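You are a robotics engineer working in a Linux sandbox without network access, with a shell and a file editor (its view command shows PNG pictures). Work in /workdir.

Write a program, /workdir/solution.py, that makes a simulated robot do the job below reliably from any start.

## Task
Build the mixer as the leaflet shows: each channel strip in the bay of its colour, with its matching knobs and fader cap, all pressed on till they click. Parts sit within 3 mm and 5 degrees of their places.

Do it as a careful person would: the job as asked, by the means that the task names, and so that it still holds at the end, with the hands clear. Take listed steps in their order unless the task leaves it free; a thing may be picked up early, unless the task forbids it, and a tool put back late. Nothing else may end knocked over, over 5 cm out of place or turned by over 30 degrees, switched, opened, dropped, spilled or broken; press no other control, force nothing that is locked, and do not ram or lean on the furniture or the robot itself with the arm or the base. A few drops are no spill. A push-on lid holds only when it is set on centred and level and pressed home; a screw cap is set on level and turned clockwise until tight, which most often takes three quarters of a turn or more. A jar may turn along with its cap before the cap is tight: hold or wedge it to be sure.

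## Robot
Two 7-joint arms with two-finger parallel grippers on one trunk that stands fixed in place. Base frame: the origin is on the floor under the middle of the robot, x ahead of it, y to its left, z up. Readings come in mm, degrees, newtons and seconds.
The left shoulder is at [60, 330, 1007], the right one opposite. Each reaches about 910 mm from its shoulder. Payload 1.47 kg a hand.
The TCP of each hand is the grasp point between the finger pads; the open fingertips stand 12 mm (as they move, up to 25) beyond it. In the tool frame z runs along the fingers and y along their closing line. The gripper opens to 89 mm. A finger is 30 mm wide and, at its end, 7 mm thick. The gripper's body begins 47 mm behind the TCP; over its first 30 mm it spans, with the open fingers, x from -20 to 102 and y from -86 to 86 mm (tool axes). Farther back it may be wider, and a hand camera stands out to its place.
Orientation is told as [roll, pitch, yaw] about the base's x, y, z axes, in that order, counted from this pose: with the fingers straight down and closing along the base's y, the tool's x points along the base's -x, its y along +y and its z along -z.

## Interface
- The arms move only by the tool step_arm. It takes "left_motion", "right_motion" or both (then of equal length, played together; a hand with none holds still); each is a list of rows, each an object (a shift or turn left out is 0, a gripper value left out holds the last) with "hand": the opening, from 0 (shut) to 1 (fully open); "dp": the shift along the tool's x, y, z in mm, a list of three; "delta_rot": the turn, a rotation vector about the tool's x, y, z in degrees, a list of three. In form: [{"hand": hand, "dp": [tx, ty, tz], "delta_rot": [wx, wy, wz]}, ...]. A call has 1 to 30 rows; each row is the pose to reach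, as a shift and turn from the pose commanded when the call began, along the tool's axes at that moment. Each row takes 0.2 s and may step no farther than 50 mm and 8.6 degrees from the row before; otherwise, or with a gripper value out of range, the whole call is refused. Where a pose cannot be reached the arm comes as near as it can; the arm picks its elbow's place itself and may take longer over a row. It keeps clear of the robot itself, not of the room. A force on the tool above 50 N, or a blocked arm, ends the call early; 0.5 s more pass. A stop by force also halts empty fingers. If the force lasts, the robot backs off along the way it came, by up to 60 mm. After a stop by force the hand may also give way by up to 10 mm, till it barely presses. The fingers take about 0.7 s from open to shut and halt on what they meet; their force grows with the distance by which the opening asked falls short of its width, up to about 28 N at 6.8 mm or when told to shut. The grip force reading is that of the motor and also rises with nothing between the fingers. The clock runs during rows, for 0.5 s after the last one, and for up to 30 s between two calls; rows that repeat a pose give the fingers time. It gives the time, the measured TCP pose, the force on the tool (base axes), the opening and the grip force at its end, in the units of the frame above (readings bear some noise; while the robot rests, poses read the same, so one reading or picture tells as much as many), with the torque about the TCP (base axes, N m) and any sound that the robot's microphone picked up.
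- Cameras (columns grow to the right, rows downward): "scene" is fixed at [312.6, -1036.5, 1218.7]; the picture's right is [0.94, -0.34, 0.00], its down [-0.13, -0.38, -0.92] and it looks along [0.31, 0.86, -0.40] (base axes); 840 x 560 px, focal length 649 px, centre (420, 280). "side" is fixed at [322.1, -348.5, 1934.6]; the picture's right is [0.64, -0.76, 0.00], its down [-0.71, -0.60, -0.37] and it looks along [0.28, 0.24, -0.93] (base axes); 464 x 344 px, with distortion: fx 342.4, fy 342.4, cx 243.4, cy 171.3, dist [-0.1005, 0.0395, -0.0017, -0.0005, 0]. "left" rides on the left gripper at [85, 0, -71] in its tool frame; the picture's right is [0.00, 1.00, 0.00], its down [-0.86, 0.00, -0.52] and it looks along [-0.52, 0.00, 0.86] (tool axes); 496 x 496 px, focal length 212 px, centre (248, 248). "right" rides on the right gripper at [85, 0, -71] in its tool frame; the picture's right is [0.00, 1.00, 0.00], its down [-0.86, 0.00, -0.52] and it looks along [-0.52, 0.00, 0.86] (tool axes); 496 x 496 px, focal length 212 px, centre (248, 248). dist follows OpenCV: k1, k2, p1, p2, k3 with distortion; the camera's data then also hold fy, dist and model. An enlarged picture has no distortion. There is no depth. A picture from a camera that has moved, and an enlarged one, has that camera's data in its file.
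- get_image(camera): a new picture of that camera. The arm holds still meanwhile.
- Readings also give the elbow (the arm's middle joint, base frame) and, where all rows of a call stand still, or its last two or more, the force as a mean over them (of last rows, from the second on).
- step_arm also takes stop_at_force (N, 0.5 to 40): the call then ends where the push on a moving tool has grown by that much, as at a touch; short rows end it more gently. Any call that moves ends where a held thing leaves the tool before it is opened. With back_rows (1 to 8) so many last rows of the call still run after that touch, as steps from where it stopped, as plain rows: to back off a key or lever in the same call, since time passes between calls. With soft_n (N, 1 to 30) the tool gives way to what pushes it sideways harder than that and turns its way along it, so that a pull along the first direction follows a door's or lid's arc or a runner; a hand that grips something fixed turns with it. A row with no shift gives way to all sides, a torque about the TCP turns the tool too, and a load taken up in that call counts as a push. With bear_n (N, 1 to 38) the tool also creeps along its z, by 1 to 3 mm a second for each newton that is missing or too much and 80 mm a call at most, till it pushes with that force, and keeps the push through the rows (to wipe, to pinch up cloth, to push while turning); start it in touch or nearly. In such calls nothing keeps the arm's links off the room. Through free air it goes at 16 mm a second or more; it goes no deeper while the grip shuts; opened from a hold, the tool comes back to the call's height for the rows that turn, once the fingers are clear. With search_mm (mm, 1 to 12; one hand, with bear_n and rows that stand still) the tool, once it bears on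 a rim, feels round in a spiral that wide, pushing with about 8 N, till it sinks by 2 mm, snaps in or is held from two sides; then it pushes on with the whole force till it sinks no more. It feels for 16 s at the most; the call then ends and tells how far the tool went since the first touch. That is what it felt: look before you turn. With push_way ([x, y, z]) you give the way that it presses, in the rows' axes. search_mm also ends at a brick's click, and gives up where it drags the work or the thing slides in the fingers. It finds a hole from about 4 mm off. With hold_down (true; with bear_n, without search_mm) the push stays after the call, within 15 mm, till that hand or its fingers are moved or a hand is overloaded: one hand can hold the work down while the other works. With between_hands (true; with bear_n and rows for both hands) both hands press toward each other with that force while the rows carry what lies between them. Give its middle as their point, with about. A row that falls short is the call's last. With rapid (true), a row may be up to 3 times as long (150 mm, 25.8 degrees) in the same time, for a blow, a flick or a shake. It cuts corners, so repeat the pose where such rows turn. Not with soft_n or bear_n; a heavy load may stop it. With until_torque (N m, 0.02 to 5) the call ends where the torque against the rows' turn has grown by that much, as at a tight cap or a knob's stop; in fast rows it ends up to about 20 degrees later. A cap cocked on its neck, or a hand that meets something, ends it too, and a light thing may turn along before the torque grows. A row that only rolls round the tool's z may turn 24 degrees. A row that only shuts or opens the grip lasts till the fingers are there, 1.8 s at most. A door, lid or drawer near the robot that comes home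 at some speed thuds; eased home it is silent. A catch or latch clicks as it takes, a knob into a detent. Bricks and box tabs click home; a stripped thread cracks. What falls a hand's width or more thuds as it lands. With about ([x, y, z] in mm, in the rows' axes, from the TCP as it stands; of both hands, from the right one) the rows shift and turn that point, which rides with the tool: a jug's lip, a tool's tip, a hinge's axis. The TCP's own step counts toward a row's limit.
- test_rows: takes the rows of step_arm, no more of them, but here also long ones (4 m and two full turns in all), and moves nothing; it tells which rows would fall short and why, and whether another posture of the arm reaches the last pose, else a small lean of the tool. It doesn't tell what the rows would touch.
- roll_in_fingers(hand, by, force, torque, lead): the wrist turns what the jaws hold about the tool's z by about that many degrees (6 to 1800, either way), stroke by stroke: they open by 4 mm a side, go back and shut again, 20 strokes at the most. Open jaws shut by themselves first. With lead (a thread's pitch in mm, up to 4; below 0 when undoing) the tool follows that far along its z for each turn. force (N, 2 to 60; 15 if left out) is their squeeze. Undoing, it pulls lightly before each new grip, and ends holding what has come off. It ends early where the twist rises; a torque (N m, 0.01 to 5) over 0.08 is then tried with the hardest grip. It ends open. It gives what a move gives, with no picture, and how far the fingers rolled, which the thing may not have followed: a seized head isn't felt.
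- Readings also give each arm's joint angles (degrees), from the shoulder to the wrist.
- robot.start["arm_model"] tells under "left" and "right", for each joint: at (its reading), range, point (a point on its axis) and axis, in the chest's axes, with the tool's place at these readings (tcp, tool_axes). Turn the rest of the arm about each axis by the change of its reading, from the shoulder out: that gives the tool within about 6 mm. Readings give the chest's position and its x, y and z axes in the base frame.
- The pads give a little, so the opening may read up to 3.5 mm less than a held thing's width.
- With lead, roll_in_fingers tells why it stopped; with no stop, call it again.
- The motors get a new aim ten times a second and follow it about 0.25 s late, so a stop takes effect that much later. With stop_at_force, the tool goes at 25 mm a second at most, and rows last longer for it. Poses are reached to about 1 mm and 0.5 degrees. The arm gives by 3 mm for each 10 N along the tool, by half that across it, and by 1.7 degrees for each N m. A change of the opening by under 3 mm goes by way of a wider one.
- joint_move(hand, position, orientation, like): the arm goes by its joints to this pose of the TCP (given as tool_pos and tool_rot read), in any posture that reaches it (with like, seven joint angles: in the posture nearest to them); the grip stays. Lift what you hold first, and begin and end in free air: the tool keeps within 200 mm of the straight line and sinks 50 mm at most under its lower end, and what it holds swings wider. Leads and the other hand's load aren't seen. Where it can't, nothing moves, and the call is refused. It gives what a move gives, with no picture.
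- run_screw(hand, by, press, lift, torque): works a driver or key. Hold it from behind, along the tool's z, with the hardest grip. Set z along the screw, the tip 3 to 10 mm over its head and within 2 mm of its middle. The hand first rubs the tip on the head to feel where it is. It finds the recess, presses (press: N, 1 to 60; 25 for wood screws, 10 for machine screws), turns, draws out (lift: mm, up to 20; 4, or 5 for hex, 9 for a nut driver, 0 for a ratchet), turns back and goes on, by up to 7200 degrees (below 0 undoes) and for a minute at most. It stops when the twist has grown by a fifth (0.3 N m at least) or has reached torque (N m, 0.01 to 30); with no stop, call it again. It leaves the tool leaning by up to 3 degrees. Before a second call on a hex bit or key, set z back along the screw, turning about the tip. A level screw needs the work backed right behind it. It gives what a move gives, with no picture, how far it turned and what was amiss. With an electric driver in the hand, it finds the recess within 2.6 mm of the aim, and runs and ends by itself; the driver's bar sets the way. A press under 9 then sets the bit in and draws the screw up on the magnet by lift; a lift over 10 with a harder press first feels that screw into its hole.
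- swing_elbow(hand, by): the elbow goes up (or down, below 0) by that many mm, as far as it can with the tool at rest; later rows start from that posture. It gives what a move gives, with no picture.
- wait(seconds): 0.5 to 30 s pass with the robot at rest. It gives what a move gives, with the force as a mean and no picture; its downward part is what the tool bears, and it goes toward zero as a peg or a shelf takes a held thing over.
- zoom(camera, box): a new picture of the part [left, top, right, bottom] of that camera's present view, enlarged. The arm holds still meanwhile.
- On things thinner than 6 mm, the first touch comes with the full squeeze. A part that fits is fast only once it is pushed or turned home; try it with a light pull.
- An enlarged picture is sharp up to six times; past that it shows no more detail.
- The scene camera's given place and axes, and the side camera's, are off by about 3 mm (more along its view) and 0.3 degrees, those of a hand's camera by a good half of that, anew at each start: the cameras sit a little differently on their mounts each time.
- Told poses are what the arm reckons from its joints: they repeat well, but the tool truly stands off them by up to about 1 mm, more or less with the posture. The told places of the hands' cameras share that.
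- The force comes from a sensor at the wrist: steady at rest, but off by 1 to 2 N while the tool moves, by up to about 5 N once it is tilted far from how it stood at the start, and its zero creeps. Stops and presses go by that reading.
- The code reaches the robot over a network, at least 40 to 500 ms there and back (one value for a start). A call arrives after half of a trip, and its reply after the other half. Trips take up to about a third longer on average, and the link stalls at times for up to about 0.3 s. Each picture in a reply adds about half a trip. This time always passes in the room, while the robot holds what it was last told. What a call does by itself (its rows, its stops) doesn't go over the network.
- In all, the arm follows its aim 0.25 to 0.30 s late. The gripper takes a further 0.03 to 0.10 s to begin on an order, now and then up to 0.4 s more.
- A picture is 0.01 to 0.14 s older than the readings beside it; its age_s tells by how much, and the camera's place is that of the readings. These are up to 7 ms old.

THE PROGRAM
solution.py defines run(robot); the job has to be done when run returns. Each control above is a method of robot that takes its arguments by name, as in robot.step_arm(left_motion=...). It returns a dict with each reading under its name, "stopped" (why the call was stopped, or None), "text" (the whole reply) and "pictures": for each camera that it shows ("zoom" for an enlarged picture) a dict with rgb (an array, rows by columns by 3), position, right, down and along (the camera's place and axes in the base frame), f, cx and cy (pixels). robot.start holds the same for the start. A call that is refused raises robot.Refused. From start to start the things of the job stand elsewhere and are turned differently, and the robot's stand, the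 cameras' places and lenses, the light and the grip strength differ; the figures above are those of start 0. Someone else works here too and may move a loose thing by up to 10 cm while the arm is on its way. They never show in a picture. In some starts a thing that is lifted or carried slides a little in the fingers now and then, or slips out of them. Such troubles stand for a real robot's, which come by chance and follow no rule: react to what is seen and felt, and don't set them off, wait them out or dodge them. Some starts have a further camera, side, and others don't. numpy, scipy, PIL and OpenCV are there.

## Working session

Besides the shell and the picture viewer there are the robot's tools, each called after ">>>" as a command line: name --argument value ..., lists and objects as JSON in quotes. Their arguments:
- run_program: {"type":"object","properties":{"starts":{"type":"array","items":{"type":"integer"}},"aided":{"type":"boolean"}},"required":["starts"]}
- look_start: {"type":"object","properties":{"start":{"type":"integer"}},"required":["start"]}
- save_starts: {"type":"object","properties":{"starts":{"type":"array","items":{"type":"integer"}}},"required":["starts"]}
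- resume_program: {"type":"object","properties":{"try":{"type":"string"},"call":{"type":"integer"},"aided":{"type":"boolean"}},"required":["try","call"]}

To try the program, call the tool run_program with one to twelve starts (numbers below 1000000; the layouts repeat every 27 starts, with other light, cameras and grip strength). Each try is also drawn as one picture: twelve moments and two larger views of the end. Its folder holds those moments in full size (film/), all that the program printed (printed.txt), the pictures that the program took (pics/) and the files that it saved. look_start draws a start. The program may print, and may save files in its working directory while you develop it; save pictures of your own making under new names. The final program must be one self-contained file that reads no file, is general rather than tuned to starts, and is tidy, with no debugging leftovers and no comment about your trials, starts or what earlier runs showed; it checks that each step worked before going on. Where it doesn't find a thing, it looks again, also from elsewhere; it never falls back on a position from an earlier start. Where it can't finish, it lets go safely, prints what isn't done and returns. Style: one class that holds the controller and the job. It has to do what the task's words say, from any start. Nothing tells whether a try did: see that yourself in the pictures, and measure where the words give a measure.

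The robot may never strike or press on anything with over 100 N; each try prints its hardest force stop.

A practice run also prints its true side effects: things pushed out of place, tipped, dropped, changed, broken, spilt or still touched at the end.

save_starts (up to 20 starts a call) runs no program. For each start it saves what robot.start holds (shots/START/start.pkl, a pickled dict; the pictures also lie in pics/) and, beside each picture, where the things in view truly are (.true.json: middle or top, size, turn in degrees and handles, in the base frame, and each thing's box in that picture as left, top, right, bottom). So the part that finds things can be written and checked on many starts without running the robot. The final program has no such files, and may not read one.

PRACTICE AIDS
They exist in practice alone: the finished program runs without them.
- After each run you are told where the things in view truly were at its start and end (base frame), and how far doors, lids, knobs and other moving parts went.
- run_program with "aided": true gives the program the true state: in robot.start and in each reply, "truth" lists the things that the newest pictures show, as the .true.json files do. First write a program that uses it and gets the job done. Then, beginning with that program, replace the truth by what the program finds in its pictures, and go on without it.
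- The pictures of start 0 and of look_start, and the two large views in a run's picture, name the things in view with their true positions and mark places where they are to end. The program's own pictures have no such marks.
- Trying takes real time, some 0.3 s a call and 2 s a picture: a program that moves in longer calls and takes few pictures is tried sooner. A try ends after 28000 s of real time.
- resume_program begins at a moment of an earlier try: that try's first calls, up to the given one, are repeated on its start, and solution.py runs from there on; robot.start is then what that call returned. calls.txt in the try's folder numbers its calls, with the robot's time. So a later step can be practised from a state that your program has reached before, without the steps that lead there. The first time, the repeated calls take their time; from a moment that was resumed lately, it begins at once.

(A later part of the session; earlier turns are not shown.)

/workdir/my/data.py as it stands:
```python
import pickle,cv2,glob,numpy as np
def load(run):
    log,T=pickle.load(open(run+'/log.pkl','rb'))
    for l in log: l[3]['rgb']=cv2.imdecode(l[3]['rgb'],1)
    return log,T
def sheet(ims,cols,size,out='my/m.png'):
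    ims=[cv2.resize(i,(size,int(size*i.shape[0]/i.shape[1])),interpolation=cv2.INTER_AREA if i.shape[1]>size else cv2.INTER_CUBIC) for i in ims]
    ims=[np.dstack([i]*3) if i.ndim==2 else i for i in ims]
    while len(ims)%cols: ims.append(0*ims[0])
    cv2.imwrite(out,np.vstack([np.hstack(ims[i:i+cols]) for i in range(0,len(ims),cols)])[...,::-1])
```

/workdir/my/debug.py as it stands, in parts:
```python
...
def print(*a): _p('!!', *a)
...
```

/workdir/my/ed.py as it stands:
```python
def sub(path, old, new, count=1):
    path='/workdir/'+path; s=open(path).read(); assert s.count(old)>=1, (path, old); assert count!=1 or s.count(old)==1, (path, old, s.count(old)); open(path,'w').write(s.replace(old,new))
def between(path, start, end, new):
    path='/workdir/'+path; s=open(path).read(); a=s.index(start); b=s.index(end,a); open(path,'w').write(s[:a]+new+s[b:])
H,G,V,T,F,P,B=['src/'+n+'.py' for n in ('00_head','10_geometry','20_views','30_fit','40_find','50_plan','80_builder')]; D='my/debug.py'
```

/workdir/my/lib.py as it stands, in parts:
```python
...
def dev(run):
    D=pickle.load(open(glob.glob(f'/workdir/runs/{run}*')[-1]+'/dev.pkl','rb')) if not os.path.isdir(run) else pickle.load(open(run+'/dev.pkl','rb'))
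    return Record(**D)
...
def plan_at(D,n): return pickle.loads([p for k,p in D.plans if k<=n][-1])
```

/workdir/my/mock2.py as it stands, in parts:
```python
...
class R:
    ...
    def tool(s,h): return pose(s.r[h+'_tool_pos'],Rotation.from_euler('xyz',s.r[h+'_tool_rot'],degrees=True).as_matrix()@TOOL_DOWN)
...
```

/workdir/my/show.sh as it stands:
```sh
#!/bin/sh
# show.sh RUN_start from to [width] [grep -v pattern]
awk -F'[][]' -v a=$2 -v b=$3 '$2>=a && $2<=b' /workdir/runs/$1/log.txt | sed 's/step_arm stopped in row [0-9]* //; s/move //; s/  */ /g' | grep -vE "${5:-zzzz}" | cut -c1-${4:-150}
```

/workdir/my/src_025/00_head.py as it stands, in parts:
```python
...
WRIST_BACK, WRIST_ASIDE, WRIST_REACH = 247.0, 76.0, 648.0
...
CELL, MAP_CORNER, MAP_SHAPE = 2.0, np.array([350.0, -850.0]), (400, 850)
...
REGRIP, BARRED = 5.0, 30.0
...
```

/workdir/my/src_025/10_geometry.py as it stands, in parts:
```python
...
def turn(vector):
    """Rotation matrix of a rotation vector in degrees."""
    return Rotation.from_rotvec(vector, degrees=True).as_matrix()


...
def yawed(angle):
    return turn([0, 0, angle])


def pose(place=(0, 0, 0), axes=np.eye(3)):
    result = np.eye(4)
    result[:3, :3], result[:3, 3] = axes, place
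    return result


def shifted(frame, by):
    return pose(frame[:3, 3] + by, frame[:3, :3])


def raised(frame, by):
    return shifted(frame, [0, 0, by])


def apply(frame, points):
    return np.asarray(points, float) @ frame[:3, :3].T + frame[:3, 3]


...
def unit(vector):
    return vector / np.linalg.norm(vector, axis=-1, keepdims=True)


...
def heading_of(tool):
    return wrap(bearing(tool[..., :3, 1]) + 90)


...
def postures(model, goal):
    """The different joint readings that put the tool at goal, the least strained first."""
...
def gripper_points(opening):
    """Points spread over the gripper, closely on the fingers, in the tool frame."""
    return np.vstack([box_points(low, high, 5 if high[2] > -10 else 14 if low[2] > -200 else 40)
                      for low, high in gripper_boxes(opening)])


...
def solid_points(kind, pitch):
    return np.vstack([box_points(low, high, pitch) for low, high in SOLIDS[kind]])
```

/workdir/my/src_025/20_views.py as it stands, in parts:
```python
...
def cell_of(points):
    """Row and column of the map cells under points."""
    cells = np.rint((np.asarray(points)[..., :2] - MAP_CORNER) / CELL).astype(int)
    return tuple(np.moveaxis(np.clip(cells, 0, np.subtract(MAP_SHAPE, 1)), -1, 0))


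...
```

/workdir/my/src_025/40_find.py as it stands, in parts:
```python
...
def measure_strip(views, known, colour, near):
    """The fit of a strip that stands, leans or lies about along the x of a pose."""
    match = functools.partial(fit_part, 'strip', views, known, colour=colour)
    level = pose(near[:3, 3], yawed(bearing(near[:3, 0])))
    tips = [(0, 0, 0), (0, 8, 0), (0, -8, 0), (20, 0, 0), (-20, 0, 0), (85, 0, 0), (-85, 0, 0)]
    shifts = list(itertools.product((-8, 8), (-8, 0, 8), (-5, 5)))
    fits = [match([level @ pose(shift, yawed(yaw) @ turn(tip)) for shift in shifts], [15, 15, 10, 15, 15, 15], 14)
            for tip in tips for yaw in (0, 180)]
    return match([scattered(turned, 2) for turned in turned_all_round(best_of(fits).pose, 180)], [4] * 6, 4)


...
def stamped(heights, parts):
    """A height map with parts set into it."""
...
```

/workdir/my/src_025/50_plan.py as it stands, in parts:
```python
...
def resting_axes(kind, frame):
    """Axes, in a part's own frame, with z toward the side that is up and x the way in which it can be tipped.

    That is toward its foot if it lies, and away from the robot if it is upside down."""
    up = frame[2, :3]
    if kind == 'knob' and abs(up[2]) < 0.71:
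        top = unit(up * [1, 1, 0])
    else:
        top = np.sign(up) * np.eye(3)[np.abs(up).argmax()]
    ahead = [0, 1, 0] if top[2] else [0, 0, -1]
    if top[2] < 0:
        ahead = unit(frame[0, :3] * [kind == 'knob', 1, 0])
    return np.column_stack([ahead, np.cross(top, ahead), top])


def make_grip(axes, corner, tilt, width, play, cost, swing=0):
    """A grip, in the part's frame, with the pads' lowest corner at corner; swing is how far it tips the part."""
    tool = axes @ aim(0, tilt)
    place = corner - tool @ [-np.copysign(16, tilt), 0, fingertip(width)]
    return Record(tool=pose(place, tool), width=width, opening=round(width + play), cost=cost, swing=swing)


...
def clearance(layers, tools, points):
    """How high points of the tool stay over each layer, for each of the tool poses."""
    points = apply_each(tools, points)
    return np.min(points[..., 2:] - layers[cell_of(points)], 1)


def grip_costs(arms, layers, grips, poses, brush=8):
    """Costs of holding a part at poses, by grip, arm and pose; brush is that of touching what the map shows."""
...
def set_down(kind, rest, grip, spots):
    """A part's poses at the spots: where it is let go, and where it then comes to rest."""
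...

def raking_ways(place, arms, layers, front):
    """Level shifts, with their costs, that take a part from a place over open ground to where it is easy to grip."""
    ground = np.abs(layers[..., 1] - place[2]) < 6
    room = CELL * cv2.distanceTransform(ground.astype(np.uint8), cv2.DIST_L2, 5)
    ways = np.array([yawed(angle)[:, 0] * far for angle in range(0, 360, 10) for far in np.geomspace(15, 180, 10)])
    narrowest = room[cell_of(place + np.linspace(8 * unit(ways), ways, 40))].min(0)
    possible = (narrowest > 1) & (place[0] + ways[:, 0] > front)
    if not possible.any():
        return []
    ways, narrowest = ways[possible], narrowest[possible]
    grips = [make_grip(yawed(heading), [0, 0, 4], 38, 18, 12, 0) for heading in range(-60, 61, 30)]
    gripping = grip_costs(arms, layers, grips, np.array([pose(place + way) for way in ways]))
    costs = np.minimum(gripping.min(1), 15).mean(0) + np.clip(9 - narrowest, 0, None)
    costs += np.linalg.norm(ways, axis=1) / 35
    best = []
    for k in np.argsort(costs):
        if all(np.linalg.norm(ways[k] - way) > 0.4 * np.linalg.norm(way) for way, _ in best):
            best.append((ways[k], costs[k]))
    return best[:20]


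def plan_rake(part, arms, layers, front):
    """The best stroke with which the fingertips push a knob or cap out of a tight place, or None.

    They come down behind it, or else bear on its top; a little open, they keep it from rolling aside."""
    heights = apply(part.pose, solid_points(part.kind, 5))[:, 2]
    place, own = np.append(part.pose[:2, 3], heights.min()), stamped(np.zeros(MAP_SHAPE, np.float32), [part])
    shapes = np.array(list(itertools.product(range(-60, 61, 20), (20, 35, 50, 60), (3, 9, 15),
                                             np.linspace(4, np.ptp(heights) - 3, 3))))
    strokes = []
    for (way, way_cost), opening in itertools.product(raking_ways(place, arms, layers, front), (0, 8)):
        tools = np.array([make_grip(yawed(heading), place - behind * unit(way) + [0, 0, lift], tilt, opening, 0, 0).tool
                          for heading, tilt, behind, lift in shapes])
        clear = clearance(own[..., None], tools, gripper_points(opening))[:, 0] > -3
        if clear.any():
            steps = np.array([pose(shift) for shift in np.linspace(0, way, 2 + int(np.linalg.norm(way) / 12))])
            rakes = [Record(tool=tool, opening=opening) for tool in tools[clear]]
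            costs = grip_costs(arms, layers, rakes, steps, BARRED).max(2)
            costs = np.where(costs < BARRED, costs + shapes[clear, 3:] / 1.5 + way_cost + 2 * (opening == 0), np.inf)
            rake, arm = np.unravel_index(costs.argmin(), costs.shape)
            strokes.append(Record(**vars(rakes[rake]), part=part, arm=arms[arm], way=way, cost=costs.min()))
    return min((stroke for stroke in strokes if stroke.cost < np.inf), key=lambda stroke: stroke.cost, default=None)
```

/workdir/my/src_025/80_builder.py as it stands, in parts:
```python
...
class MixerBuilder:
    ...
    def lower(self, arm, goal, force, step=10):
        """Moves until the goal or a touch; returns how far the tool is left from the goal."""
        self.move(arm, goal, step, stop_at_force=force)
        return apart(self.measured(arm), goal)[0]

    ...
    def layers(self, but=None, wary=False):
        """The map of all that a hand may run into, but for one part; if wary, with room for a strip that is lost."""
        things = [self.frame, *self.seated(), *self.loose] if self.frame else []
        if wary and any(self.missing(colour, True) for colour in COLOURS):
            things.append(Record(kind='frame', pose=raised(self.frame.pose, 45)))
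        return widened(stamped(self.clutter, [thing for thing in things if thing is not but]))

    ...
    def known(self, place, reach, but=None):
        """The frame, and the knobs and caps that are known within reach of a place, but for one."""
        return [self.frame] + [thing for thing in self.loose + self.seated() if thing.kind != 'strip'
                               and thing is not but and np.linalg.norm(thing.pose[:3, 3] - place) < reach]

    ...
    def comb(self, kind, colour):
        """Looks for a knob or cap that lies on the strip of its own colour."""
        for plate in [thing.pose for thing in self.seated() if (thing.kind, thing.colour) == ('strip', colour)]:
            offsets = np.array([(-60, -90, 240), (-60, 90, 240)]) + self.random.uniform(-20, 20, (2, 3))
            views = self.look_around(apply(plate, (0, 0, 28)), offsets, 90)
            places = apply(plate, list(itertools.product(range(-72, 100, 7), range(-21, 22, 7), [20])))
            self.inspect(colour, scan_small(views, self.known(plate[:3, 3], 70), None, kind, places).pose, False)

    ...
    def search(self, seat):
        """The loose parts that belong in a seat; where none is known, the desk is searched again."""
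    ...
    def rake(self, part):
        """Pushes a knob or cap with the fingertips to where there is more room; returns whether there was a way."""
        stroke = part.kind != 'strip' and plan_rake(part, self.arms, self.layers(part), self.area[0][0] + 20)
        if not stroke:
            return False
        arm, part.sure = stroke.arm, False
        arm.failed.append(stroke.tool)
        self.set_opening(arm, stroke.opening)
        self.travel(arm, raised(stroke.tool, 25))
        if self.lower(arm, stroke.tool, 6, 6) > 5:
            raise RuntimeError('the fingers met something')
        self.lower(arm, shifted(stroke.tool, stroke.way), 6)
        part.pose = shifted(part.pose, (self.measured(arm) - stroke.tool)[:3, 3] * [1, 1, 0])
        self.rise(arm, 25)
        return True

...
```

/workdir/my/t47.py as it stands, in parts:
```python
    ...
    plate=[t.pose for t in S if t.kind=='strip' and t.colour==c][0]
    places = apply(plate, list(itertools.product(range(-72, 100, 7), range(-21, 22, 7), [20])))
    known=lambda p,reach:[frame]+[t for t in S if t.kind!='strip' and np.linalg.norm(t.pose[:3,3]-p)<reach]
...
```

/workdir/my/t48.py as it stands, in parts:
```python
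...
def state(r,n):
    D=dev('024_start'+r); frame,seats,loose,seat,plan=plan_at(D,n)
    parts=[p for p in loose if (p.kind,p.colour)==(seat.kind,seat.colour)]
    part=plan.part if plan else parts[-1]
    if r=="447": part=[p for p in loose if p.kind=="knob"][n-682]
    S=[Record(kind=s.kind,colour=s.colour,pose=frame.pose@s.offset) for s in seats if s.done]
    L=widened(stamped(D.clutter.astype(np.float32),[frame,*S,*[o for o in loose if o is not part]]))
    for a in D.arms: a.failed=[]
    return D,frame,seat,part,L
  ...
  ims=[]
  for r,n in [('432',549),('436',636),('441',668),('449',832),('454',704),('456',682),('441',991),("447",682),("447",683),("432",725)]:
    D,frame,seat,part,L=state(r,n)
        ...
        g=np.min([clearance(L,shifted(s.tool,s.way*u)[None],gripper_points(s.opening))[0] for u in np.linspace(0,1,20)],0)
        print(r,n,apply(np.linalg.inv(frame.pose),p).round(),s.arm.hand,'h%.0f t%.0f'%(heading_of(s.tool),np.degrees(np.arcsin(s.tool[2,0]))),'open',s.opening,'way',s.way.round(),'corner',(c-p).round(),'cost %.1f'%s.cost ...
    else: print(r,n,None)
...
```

View /workdir/my/o.png

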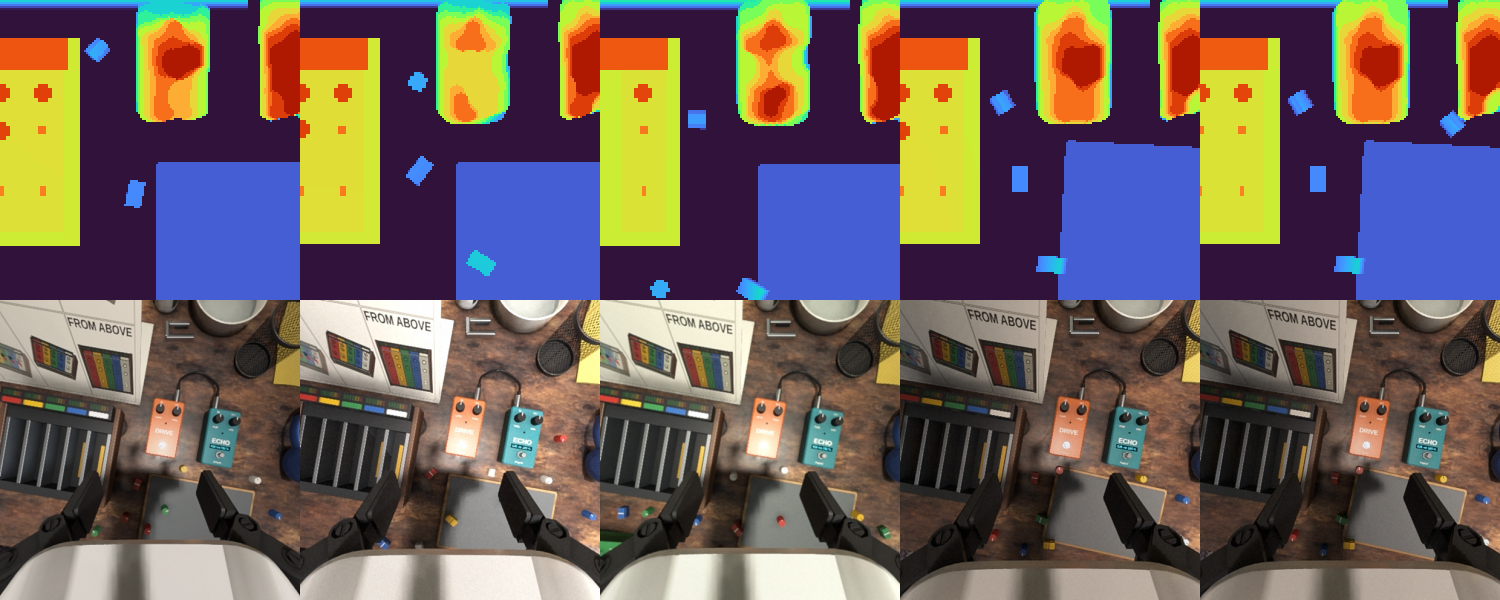

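```bash
cd /workdir; sh my/show.sh 025_start481 279 420 150 'pointer|fit straighten|fit sight|fit measure_held|fit pick_up' | head -60; echo; grep -n "green.*knob" runs/025_start481/log.txt | cut -c1-150 | head; echo; sh my/show.sh 025_start479 690 715 200; echo; sh my/show.sh 025_start477 355 372 170; sh my/show.sh 025_start476 660 672 170
```

```text
[279] !! STRESS drop over blue strip [ 725.2 -112.2 83.5] in frame [ -6.9 -61.4 42.2]
[279] !! blue strip: the part is not in the fingers as it should be
[287] inspect blue [ 725. -112.3 63. ] q 0.18 s-14 None
[302] inspect blue [739.9 -87.4 52.5] q 0.49 s11 None
[324] inspect blue [741.3 -82. 52.5] q 0.49 s11 None
[353] inspect blue [ 821.6 -558.5 24. ] q 0.16 s-21 None
[359] inspect blue [738.1 -96.1 52.5] q 0.38 s-1 None
[359] PLAN blue strip t 636.8 None
[382] inspect blue [738.5 -81.8 52.5] q 0.47 s9 None
[411] inspect blue [ 822.9 -558. 24. ] q 0.18 s-20 None
[417] inspect blue [738. -95.9 52.5] q 0.37 s-1 None
[417] PLAN blue strip t 732.3 None
[417] PLAN red rear knob t 732.3 right [ 637.6 -335.5 16.1] h41 t45 open 28 sw 0 -> SEAT h30 t45 cost 1.2

15:[120] inspect green [603.5 -39.4  14. ] q 0.92 s33 knob [603.3 -37.7   8.2] [   0.1   -0.  -100.5]
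16:[126] inspect green [ 614.5 -101.6   14. ] q 0.91 s33 knob [ 614.  -101.2    7.7] [ -0.2   0.1 111.4]
95:[491] PLAN green rear knob t 885.6 right [603.3 -37.7   8.2] h-70 t45 open 28 sw 0 -> SEAT h30 t45 cost 2.0
131:[539]    move press push_home green rear knob err [ 0.2 -0.1  6.8] F [0.2, -0.8, 2.1]
163:[617] PLAN green front knob t 1152.2 right [ 614.  -101.2    7.7] h81 t38 open 28 sw 0 -> SEAT h-30 t38 cost 2.0
186:[654]    move press push_home green front knob err [ 0.7 -0.3  6.8] F [1.2, -0.5, 2.2]

[691] inspect yellow [ 655.4 -320.3 16.4] q 0.89 s24 knob [ 655.3 -323.4 15.4] [-89.6 -69.6 30.9]
[691] PLAN yellow front knob t 1251.5 right [ 655.3 -323.4 15.4] h-59 t55 open 28 sw 70 -> [ 652.1 -318.7 8. ] cost 5.9
[696] fit pick_up q0.82 s16 d [ 0.4 -0.5 -0.1] [-0.2 -0.1 -0.1] at [ 655.7 -323.9 15.4]
[702] step_arm | right hand out of reach, approached as far as the arm can: row 7 (row 7: the arm is stretched; short by 2.0 mm and 7.0 degrees) F [0.3, 0.7, -0.2] w 14.8
[702] swing err [-4.8 8.1 0.3] F [0.3, 0.7, -0.2]
[703] step_arm | right hand out of reach, approached as far as the arm can: row 1 (row 1: the arm is stretched; short by 4.0 mm and 7.0 degrees) F [0.2, 0.7, 0.1] w 14.8
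[703] lower err [-5. 8. 13.5] F [0.2, 0.7, 0.1]
[703] !! yellow front knob: something is in the way
[704] !! While getting the right hand clear: the right arm did not get there
[705] step_arm | right hand out of reach, approached as far as the arm can: row 5 (row 5: the arm is stretched; short by 1.0 mm and 6.0 degrees) F [0.1, 0.5, 0.1] w 14.8
[705] swing err [4.4 5.1 5.1] F [0.1, 0.5, 0.1]
[706] step_arm | right hand out of reach, approached as far as the arm can: row 1 (row 1: the arm is stretched; short by 1.0 mm and 3.0 degrees) F [0.4, 0.3, 0.2] w 14.8
[706] lower err [ 2.2 4.6 17.2] F [0.4, 0.3, 0.2]
[706] !! While getting the right hand clear: something is in the way
[707] !! While getting the right hand clear: the right arm did not get there
[708] (right hand): TOUCH | F [0.4, -0.1, 1.0] w 14.8
[708] lower err [-0.5 -0.2 17. ] F [0.4, -0.1, 1.0]

[360] fit pick_up q0.84 s24 d [ 0.3 -0.6 0.2] [-0. -0.1 -0. ] at [ 587.1 -539. 8.3]
[365] !! red rear knob: the place is out of the right arm's reach
[367] REFUSED joint_it found no way there; nothing moved
[669] fit measure_held q0.80 s21 d [ 1. 0.9 -1.2] [ 0.2 0.1 -1. ] at [ 799.8 -225.4 80.7]
[669] pointer measure_held 0.0 yaw -0.9
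[669] fit sight q0.95 s15 d [1.3 0.2 0.8] [-0. -0. -0.] at [ 734.2 -100. 40.5]
[670] step_arm | right hand out of reach, approached as far as the arm can: row 1 (row 1: the arm is stretched; short by 8.0 mm and 0.0 degrees) F [-0.8, 0.3, -1.5] w 15.
[670] !! white rear knob: the right arm did not get there
```

```bash
cd /workdir/my; cat > t57.py <<'E'
from lib import *
def st(arm,T):
    way=T[:3,3]-WRIST_BACK*T[:3,2]-arm.points[0]; al=way@T[:3,2]; ac=np.linalg.norm(np.cross(way,T[:3,2]))-WRIST_ASIDE
    return round(np.hypot(al,ac))
for r,n in [('479',700),('477',364),('476',669)]:
    D=dev('025_start'+r); frame,seats,loose,seat,p=plan_at(D,n)
    if p.into_seat: G=p.goal@p.grip.tool
    else: G=set_down(p.part.kind,p.rest,p.grip,p.goal[None])[0][0]@p.grip.tool
    for T in (p.part.pose@p.grip.tool,G):
        print(r,T[:3,3],'h%.0f t%.0f'%(heading_of(T),np.degrees(np.arcsin(T[2,0]))),'cost %.1f'%p.cost,[st(p.arm,raised(T,z)) for z in (0,30,90,150)],[len(postures(p.arm,raised(T,z))) for z in (0,30,90,150)], postures(p.arm,T)[:1])
print(p.arm.limits)
E
python t57.py; cd ..; sh my/show.sh 025_start476 646 690 190 pointer; sh my/show.sh 025_start477 355 385 170; grep -h "stretched" runs/02[345]*/log.txt | cut -c1-170 | wc -l;  grep -c "stretched" runs/02[345]*/log.txt | grep -v ':0'; sed -n 700,704p runs/025_start479/calls.txt | cut -c1-300
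```

```text
479 [ 648.93 -313.01   38.35] h-59 t55 cost 5.9 [450, 447, 445, 451] [3, 3, 3, 2] [array([ 14.42,  63.34,  17.15,  75.6 ,  98.24, -70.09, -47.48])]
479 [ 661.56 -333.25   38.33] h-57 t-15 cost 5.9 [566, 569, 579, 596] [1, 1, 1, 1] [array([-3.79, 43.6 , -0.86, 81.34, 13.77, 65.01, 45.59])]
477 [ 587.06 -532.13   32.02] h-92 t45 cost 2.3 [459, 457, 459, 469] [2, 2, 2, 2] [array([  3.09,  33.79, -11.96, 109.31, -55.54,  48.69, 127.12])]
477 [842.85  31.29  79.11] h30 t45 cost 2.3 [636, 635, 636, 643] [1, 1, 1, 1] [array([ 22.9 ,  71.69,   3.73,  45.76,   5.37,  17.87, -11.81])]
476 [ 638.16 -352.69   40.2 ] h-59 t60 cost 3.3 [430, 426, 422, 425] [3, 3, 3, 3] [array([ 13.08,  61.03,  14.01,  85.43,  92.35, -70.15, -38.56])]
476 [ 790.13 -179.08   78.11] h-30 t60 cost 3.3 [542, 539, 538, 543] [2, 2, 2, 1] [array([ 28.94,  49.17, -13.28,  83.16, -81.41,  35.14, 119.45])]
[[-175.  175.]
 [-116.  118.]
 [-175.  175.]
 [  -3.  181.]
 [-175.  175.]
 [ -95.  178.]
 [-175.  175.]]
[646] !! STRESS drop desk white knob [ 635.8 -352.3 95.9] in frame [ -97.2 -252. 56.2]
[646] !! white rear knob: the part is not in the fingers as it should be
[654] inspect white [ 635.9 -352.2 12.5] q 0.86 s29 knob [ 643.3 -361.5 15.9] [ -0.2 -0.3 -29.4]
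[654] PLAN white rear knob t 1046.2 right [ 643.3 -361.5 15.9] h-59 t60 open 28 sw 0 -> SEAT h-30 t60 cost 3.3
[659] fit pick_up q0.79 s25 d [ 1.7 -0.4 0.3] [0.3 0.3 0.2] at [ 645. -361.9 16.2]
[669] fit measure_held q0.80 s21 d [ 1. 0.9 -1.2] [ 0.2 0.1 -1. ] at [ 799.8 -225.4 80.7]
[669] fit sight q0.95 s15 d [1.3 0.2 0.8] [-0. -0. -0.] at [ 734.2 -100. 40.5]
[670] step_arm | right hand out of reach, approached as far as the arm can: row 1 (row 1: the arm is stretched; short by 8.0 mm and 0.0 degrees) F [-0.8, 0.3, -1.5] w 15.1
[670] !! white rear knob: the right arm did not get there
[682] inspect white [ 681.1 -339.1 16.5] q 0.86 s29 knob [ 679.3 -339. 16.1] [ -0.4 0.1 -10.3]
[682] PLAN white rear knob t 1089.8 right [ 679.3 -339. 16.1] h35 t45 open 28 sw 0 -> SEAT h45 t45 cost 2.0
[686] fit pick_up q0.82 s25 d [ 0.1 -0.5 -0.1] [-0.6 0.4 0.5] at [ 679.4 -339.5 16. ]
[690] !! STRESS turn white rear knob -12
[360] fit pick_up q0.84 s24 d [ 0.3 -0.6 0.2] [-0. -0.1 -0. ] at [ 587.1 -539. 8.3]
[365] !! red rear knob: the place is out of the right arm's reach
[367] REFUSED joint_it found no way there; nothing moved
[373] (right hand): TOUCH | F [-1.4, -0.3, 0.2] w 15.1
[373] lower err [0.2 0.1 2.7] F [-1.4, -0.3, 0.2]
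[382] inspect red [ 615.6 -543.5 8.5] q 0.89 s31 knob [ 618.3 -541.5 8.4] [-0.1 0.2 3.3]
[382] PLAN red rear knob t 629.9 right [ 618.3 -541.5 8.4] h3 t60 open 28 sw 0 -> SEAT h-0 t60 cost 4.8
11
runs/024_start433/log.txt:1
runs/024_start447/log.txt:3
runs/024_start450/log.txt:2
runs/025_start476/log.txt:1
runs/025_start479/log.txt:4
700 1270.7 s step_arm
701 1272.1 s step_arm
702 1274.3 s step_arm
703 1275.5 s step_arm
704 1277.1 s step_arm
```

```bash
cd /workdir/my; cat t12.py; python t12.py 025_start481 280 325 300
```

```text
from lib import *
import sys
D=dev(sys.argv[1]); lo,hi=int(sys.argv[2]),int(sys.argv[3]); size=int(sys.argv[4]) if len(sys.argv)>4 else 400
ims=[]
for v in D.views:
    if lo<=v.n<=hi:
        v=vw(D,v.id); im=cv2.resize((255*(v.rgb/255.)**.75).astype(np.uint8),(size,size)); cv2.putText(im,f'{v.n} #{v.id}',(5,18),0,.6,(255,255,0),2); ims.append(im)
c=min(len(ims),1250//size)
while len(ims)%c: ims.append(0*ims[0])
cv2.imwrite('/workdir/my/o.png',np.vstack([np.hstack(ims[i:i+c]) for i in range(0,len(ims),c)])[...,::-1])
```

View /workdir/my/o.png

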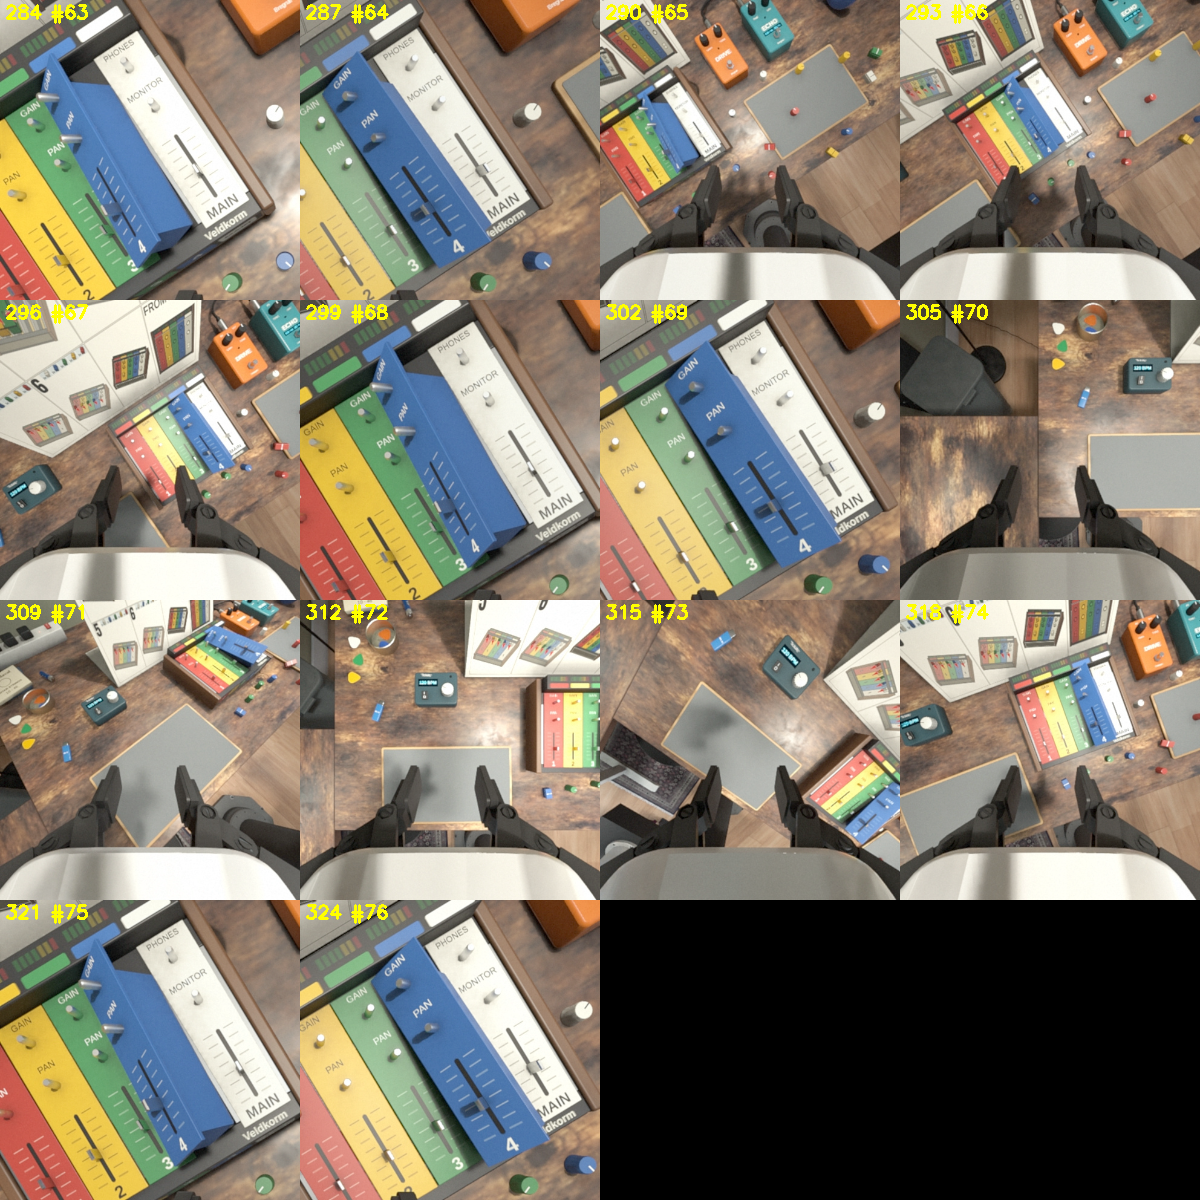

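```bash
cd /workdir/my; cat > t58.py <<'E'
from lib import *
import re
for run in sorted(glob.glob('/workdir/runs/02[1-5]_*')):
    if not os.path.exists(run+'/dev.pkl'): continue
    L=open(run+'/log.txt').read().split('\n'); D=None
    for i,l in enumerate(L):
        if 'not in the fingers as it should be' in l and 'STRESS' not in L[i-1] and 'While' not in l:
            n=int(l[1:l.index(']')]); D=D or dev(run)
            try: frame,seats,loose,seat,p=plan_at(D,n)
            except Exception as e: continue
            nxt=[x for x in L[i:i+40] if ' inspect ' in x][:1]; prev=[x for x in L[max(0,i-12):i] if 'fit ' in x][-1:]
            m=re.search(r'\[([^\]]*)\] q',nxt[0][6:]) if nxt else None
            at=apply(np.linalg.inv(frame.pose),np.array(m.group(1).split(),float)).round() if m else None
            print(run[-12:],n,l.split('!!')[1].split(':')[0],'| from',apply(np.linalg.inv(frame.pose),p.part.pose[:3,3])[:2].round(),'at',at[:2] if m else None,'seat',p.into_seat,'| last',prev and prev[0].split()[0]+prev[0].split()[2])
E
python t58.py
```

```text
021_start303 465  blue rear knob | from [-110. -273.] at [-110. -273.] seat True | last [461]pick_up
021_start303 603  white rear knob | from [ -99. -506.] at [ -44. -374.] seat True | last [596]pick_up
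021_start313 429  yellow rear knob | from [67. 43.] at [67. -1.] seat True | last [423]pick_up
021_start313 2837  yellow fader cap | from [-57.  34.] at [-51.  28.] seat True | last [2833]pick_up
021_start318 212  green strip | from [24.  0.] at [22. -6.] seat True | last [208]pick_up
021_start318 1173  green rear knob | from [-288. -276.] at [-288. -391.] seat True | last [1163]sight
021_start318 3492  yellow front knob | from [ 82. 224.] at [28. 83.] seat True | last [3486]pick_up
021_start338 765  white rear knob | from [ 67. -84.] at [  66. -126.] seat True | last [759]pick_up
023_start407 236  red strip | from [-94. 251.] at [-93. 251.] seat True | last [231]pick_up
023_start417 455  red front knob | from [  -7. -476.] at [  -6. -477.] seat True | last [451]pick_up
023_start431 196  yellow strip | from [-27. 480.] at [-26. 484.] seat True | last [191]pick_up
023_start431 666  blue front knob | from [-103. -331.] at [ -83. -279.] seat True | last [660]pick_up
024_start450 216  green strip | from [ 9. 43.] at [-28.  49.] seat True | last [212]pick_up
024_start450 249  green strip | from [-47.  33.] at [-43.  37.] seat True | last [245]pick_up
024_start450 281  green strip | from [-56.  29.] at [-54.  30.] seat True | last [277]pick_up
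024_start450 315  green strip | from [-61.  27.] at [-56.  22.] seat True | last [311]pick_up
024_start450 349  green strip | from [-74.  26.] at [-72.  29.] seat True | last [345]pick_up
024_start450 381  green strip | from [-87.  20.] at [-82.  25.] seat True | last [377]pick_up
024_start450 415  green strip | from [-92.  15.] at [-88.  11.] seat True | last [411]pick_up
024_start450 496  yellow strip | from [ 72. 171.] at [ 38. 111.] seat True | last [490]pick_up
024_start450 768  green strip | from [ 7. 42.] at [ 6. 40.] seat True | last [764]pick_up
025_start463 768  yellow fader cap | from [-139.  -72.] at [-139.  -71.] seat True | last [763]pick_up
025_start472 181  green strip | from [-138.   80.] at [-138.   83.] seat True | last [176]pick_up
025_start472 874  yellow front knob | from [ -54. -303.] at [ -53. -304.] seat False | last [870]pick_up
025_start475 181  green strip | from [-105.  178.] at [-107.  177.] seat True | last [176]pick_up
025_start475 226  yellow strip | from [-87. 588.] at [-87. 588.] seat True | last [222]pick_up
025_start477 275  white strip | from [-117.  352.] at [-117.  353.] seat True | last [270]pick_up
025_start479 637  red front knob | from [ 115. -433.] at [ -80. -356.] seat False | last [628]pick_up
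025_start479 887  blue front knob | from [-199. -392.] at [-139. -312.] seat True | last [881]pick_up
025_start484 253  red strip | from [-114.  302.] at [-114.  302.] seat True | last [248]pick_up
025_start484 645  white front knob | from [  21. -442.] at [  29. -126.] seat True | last [638]pick_up
```

```bash
cd /workdir/my; python - <<'E'
from ed import *
sub(F,"    tips = [(0, 0, 0), (0, 8, 0), (0, -8, 0), (20, 0, 0), (-20, 0, 0), (85, 0, 0), (-85, 0, 0)]\n","    tips = [(0, -8, 0), (0, 8, 0), *((roll, 0, 0) for roll in (-85, -50, -20, 0, 20, 50, 85))]\n")
sub(P,"np.eye(3)[np.abs(up).argmax()]","np.eye(3)[np.abs(up * [1, 1.4 if kind == 'strip' else 1, 1]).argmax()]")
sub(B,'''"""Looks for a knob or cap that lies on the strip of its own colour."""''','''"""Looks for a knob or cap that lies on or next to the strip of its own colour."""''')
sub(B,"range(-21, 22, 7), [20])))","range(-35, 36, 7), [20])))")
sub(B,"self.known(plate[:3, 3], 70)","self.known(plate[:3, 3], 85)")
between(P,"def raking_ways","    return min((stroke",'''def raking_ways(place, arms, layers, front):
    """Level shifts, with their costs, that take a part from a place over open ground to where it is easy to grip."""
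    ground = np.abs(layers[..., 1] - place[2]) < 6
    room = CELL * cv2.distanceTransform(ground.astype(np.uint8), cv2.DIST_L2, 5)
    ways = np.array([yawed(angle)[:, 0] * far for angle in range(0, 360, 10) for far in np.geomspace(15, 180, 12)])
    narrowest = room[cell_of(place + np.linspace(8 * unit(ways), ways, 40))].min(0)
    possible = (narrowest > 1) & (place[0] + ways[:, 0] > front)
    if not possible.any():
        return []
    ways, narrowest = ways[possible], narrowest[possible]
    grips = [make_grip(yawed(heading), [0, 0, 4], 38, 18, 12, 0) for heading in range(-60, 61, 30)]
    gripping = grip_costs(arms, layers, grips, np.array([pose(place + way) for way in ways])).min(1)
    costs = np.minimum(gripping, 15).mean(0) + np.minimum(gripping.min(0), 20) + np.clip(9 - narrowest, 0, None)
    costs += np.linalg.norm(ways, axis=1) / 35 + ways[:, 0] / 50
    best = []
    for k in np.argsort(costs):
        if all(np.linalg.norm(ways[k] - way) > 0.4 * np.linalg.norm(way) for way, _ in best):
            best.append((ways[k], costs[k]))
    return best[:12]


def plan_rake(part, arms, layers, front):
    """The best stroke with which the fingertips push a knob or cap out of a tight place, or None.

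    They come down behind it, or else bear on its top; a little open, they keep it from rolling aside."""
    heights = apply(part.pose, solid_points(part.kind, 5))[:, 2]
    place, own = np.append(part.pose[:2, 3], heights.min()), stamped(np.zeros(MAP_SHAPE, np.float32), [part])
    shapes = np.array(list(itertools.product(range(-60, 61, 20), (-20, 0, 20), (20, 35, 50, 60), (3, 9, 15),
                                             np.linspace(4, np.ptp(heights) - 5.5, 3))))
    strokes = []
    for (way, way_cost), opening in itertools.product(raking_ways(place, arms, layers, front), (0, 8)):
        tools = np.array([make_grip(yawed(heading) @ turn([roll, 0, 0]), place - behind * unit(way) + [0, 0, lift],
                                    tilt, opening, 0, 0).tool for heading, roll, tilt, behind, lift in shapes])
        overlap = np.clip(-clearance(own[..., None], tools, gripper_points(opening))[:, 0], 0, None)
        drawbacks = way_cost + 2 * (opening == 0) + np.abs(shapes[:, 1]) / 20 + shapes[:, 4] / 1.5 + overlap / 2
        steps = np.array([pose(shift) for shift in np.linspace(0, way, 2 + int(np.linalg.norm(way) / 12))])
        rakes = [Record(tool=tool, opening=opening) for tool in tools[overlap < 6]]
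        if rakes:
            costs = grip_costs(arms, layers, rakes, steps, BARRED).max(2)
            costs = np.where(costs < BARRED, costs + drawbacks[overlap < 6, None], np.inf)
            rake, arm = np.unravel_index(costs.argmin(), costs.shape)
            strokes.append(Record(**vars(rakes[rake]), part=part, arm=arms[arm], way=way, cost=costs.min()))
''')
sub(B,"""        if self.lower(arm, stroke.tool, 6, 6) > 5:
            raise RuntimeError('the fingers met something')
        self.lower(arm, shifted(stroke.tool, stroke.way), 6)
""","""        if self.lower(arm, stroke.tool, 4, 4) > 8:
            raise RuntimeError('the fingers met something')
        self.lower(arm, shifted(arm.commanded, stroke.way - [0, 0, 1]), 7)
""")
s=open('t48.py').read()
s=s.replace("D=dev('024_start'+r)","D=dev('02[45]_start'+r)").replace("""("432",725)]:""","""("432",725),('484',668),('479',992),('481',677),('477',911),('477',587)]:""")
s=s.replace("'open',s.opening","'r%.0f'%np.degrees(np.arcsin(s.tool[2,1])),'open',s.opening")
open('t48.py','w').write(s)
E
cat t47.py; python t48.py
```

```text
from lib import *
for r,n,c,kind in [('024_start443',615,'blue','knob'),('024_start433',814,'yellow','knob'),('024_start447',None,'blue','cap')]:
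    D=dev(r)
    for f in D.fits:
        if f[1]=='scan_plate' and (n is None or abs(f[0]-n)<5): break
    n=f[0]; vs=[vw(D,i) for i in f[2]]
    frame,seats,loose,seat,plan=plan_at(D,n)
    S=[Record(kind=s.kind,colour=s.colour,pose=frame.pose@s.offset) for s in seats if s.done]
    plate=[t.pose for t in S if t.kind=='strip' and t.colour==c][0]
    places = apply(plate, list(itertools.product(range(-72, 100, 7), range(-21, 22, 7), [20])))
    known=lambda p,reach:[frame]+[t for t in S if t.kind!='strip' and np.linalg.norm(t.pose[:3,3]-p)<reach]
    t=time.time(); g=scan_small(vs,known(plate[:3,3],70),None,kind,places)
    print(r,n,g.kind,apply(np.linalg.inv(frame.pose),g.pose[:3,3]),Rotation.from_matrix(g.pose[:3,:3]).as_euler('xyz',degrees=True).round(),'q %.2f s %.1f'%(g.quality,g.score),'%.1fs'%(time.time()-t))
    if n==615:
        vs=[vw(D,v.id) for v in D.views if v.n<=600][-2:]; p=np.array([822,-93.9,53]); t=time.time(); g=measure_small(vs,known(p,50),None,pose(p))
        print(r,n,g.kind,apply(np.linalg.inv(frame.pose),g.pose[:3,3]),Rotation.from_matrix(g.pose[:3,:3]).as_euler('xyz',degrees=True).round(),'q %.2f s %.1f'%(g.quality,g.score),'%.1fs'%(time.time()-t))
432 549 [59. 20. 11.] left h-40 t50 r0 open 8 way [-58.   0.   0.] corner [12. -3.  3.] cost 15.4 [21. -1. -8. -8.] 7.8s
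436 636 [ 41. -74.  12.] left h-60 t60 r0 open 0 way [-44.  16.   0.] corner [ 3. -1.  3.] cost 14.4 [22. 11. -2. -3.] 6.8s
441 668 [ 68. -66.  12.] right h-20 t60 r0 open 0 way [-144.    0.    0.] corner [15.  0.  3.] cost 15.9 [22.  4. -8. -8.] 7.5s
449 832 [80. 79. 12.] right h-20 t33 r-20 open 0 way [ 3. 15.  0.] corner [ -5. -21.   1.] cost 54.0 [20.  2. -4. -9.] 6.3s
454 704 [45. 33. 11.] right h40 t50 r0 open 0 way [-45. -37.   0.] corner [2. 2. 4.] cost 21.9 [22.  3. -8. -8.] 7.8s
456 682 [50. 94. 12.] left h-40 t50 r0 open 8 way [-44.  16.   0.] corner [ 0. -4.  3.] cost 16.2 [23.  2. -4. -7.] 6.5s
441 991 [  90. -147.  -32.] right h0 t35 r0 open 8 way [-113.  -20.    0.] corner [15. -1.  3.] cost 10.0 [ 11.   5.   3. -18.] 5.5s
447 682 [  53. -132.  -33.] right h-20 t33 r-20 open 0 way [-180.    0.    0.] corner [13. -6. -3.] cost 12.9 [  4.   4.   2. -35.] 7.1s
447 683 [  48. -169.  -33.] right h20 t19 r20 open 0 way [-57. -10.   0.] corner [13.  8. -3.] cost 13.7 [  4.   4. -26. -38.] 6.9s
432 725 [  58. -165.  -32.] right h60 t19 r20 open 0 way [-73.   0.   0.] corner [10.  3. -3.] cost 11.3 [  5.   5.   5. -18.] 5.7s
484 668 [ 109. -139.  -32.] right h20 t35 r0 open 0 way [-113.  -20.    0.] corner [15.  3.  4.] cost 22.1 [ 12.   2. -18. -31.] 5.5s
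479 992 [  77. -159.  -33.] right h40 t19 r20 open 8 way [-72. -13.   0.] corner [ 8. 10. -0.] cost 19.8 [  8.   6.   3. -27.] 5.5s
481 677 [  40. -138.  -33.] right h0 t46 r-20 open 0 way [-86. -31.   0.] corner [14. -1. -3.] cost 11.2 [  4.   4.   4. -35.] 6.7s
477 911 [ 83. -62.  12.] right h0 t50 r0 open 8 way [ -3. -15.   0.] corner [2. 5. 3.] cost 46.5 [21.  2. -5. -7.] 7.0s
477 587 [ 79. -76.  11.] right h40 t60 r0 open 0 way [-141.   25.    0.] corner [ 3. -1.  3.] cost 22.0 [22.  0. -5. -5.] 7.5s
```

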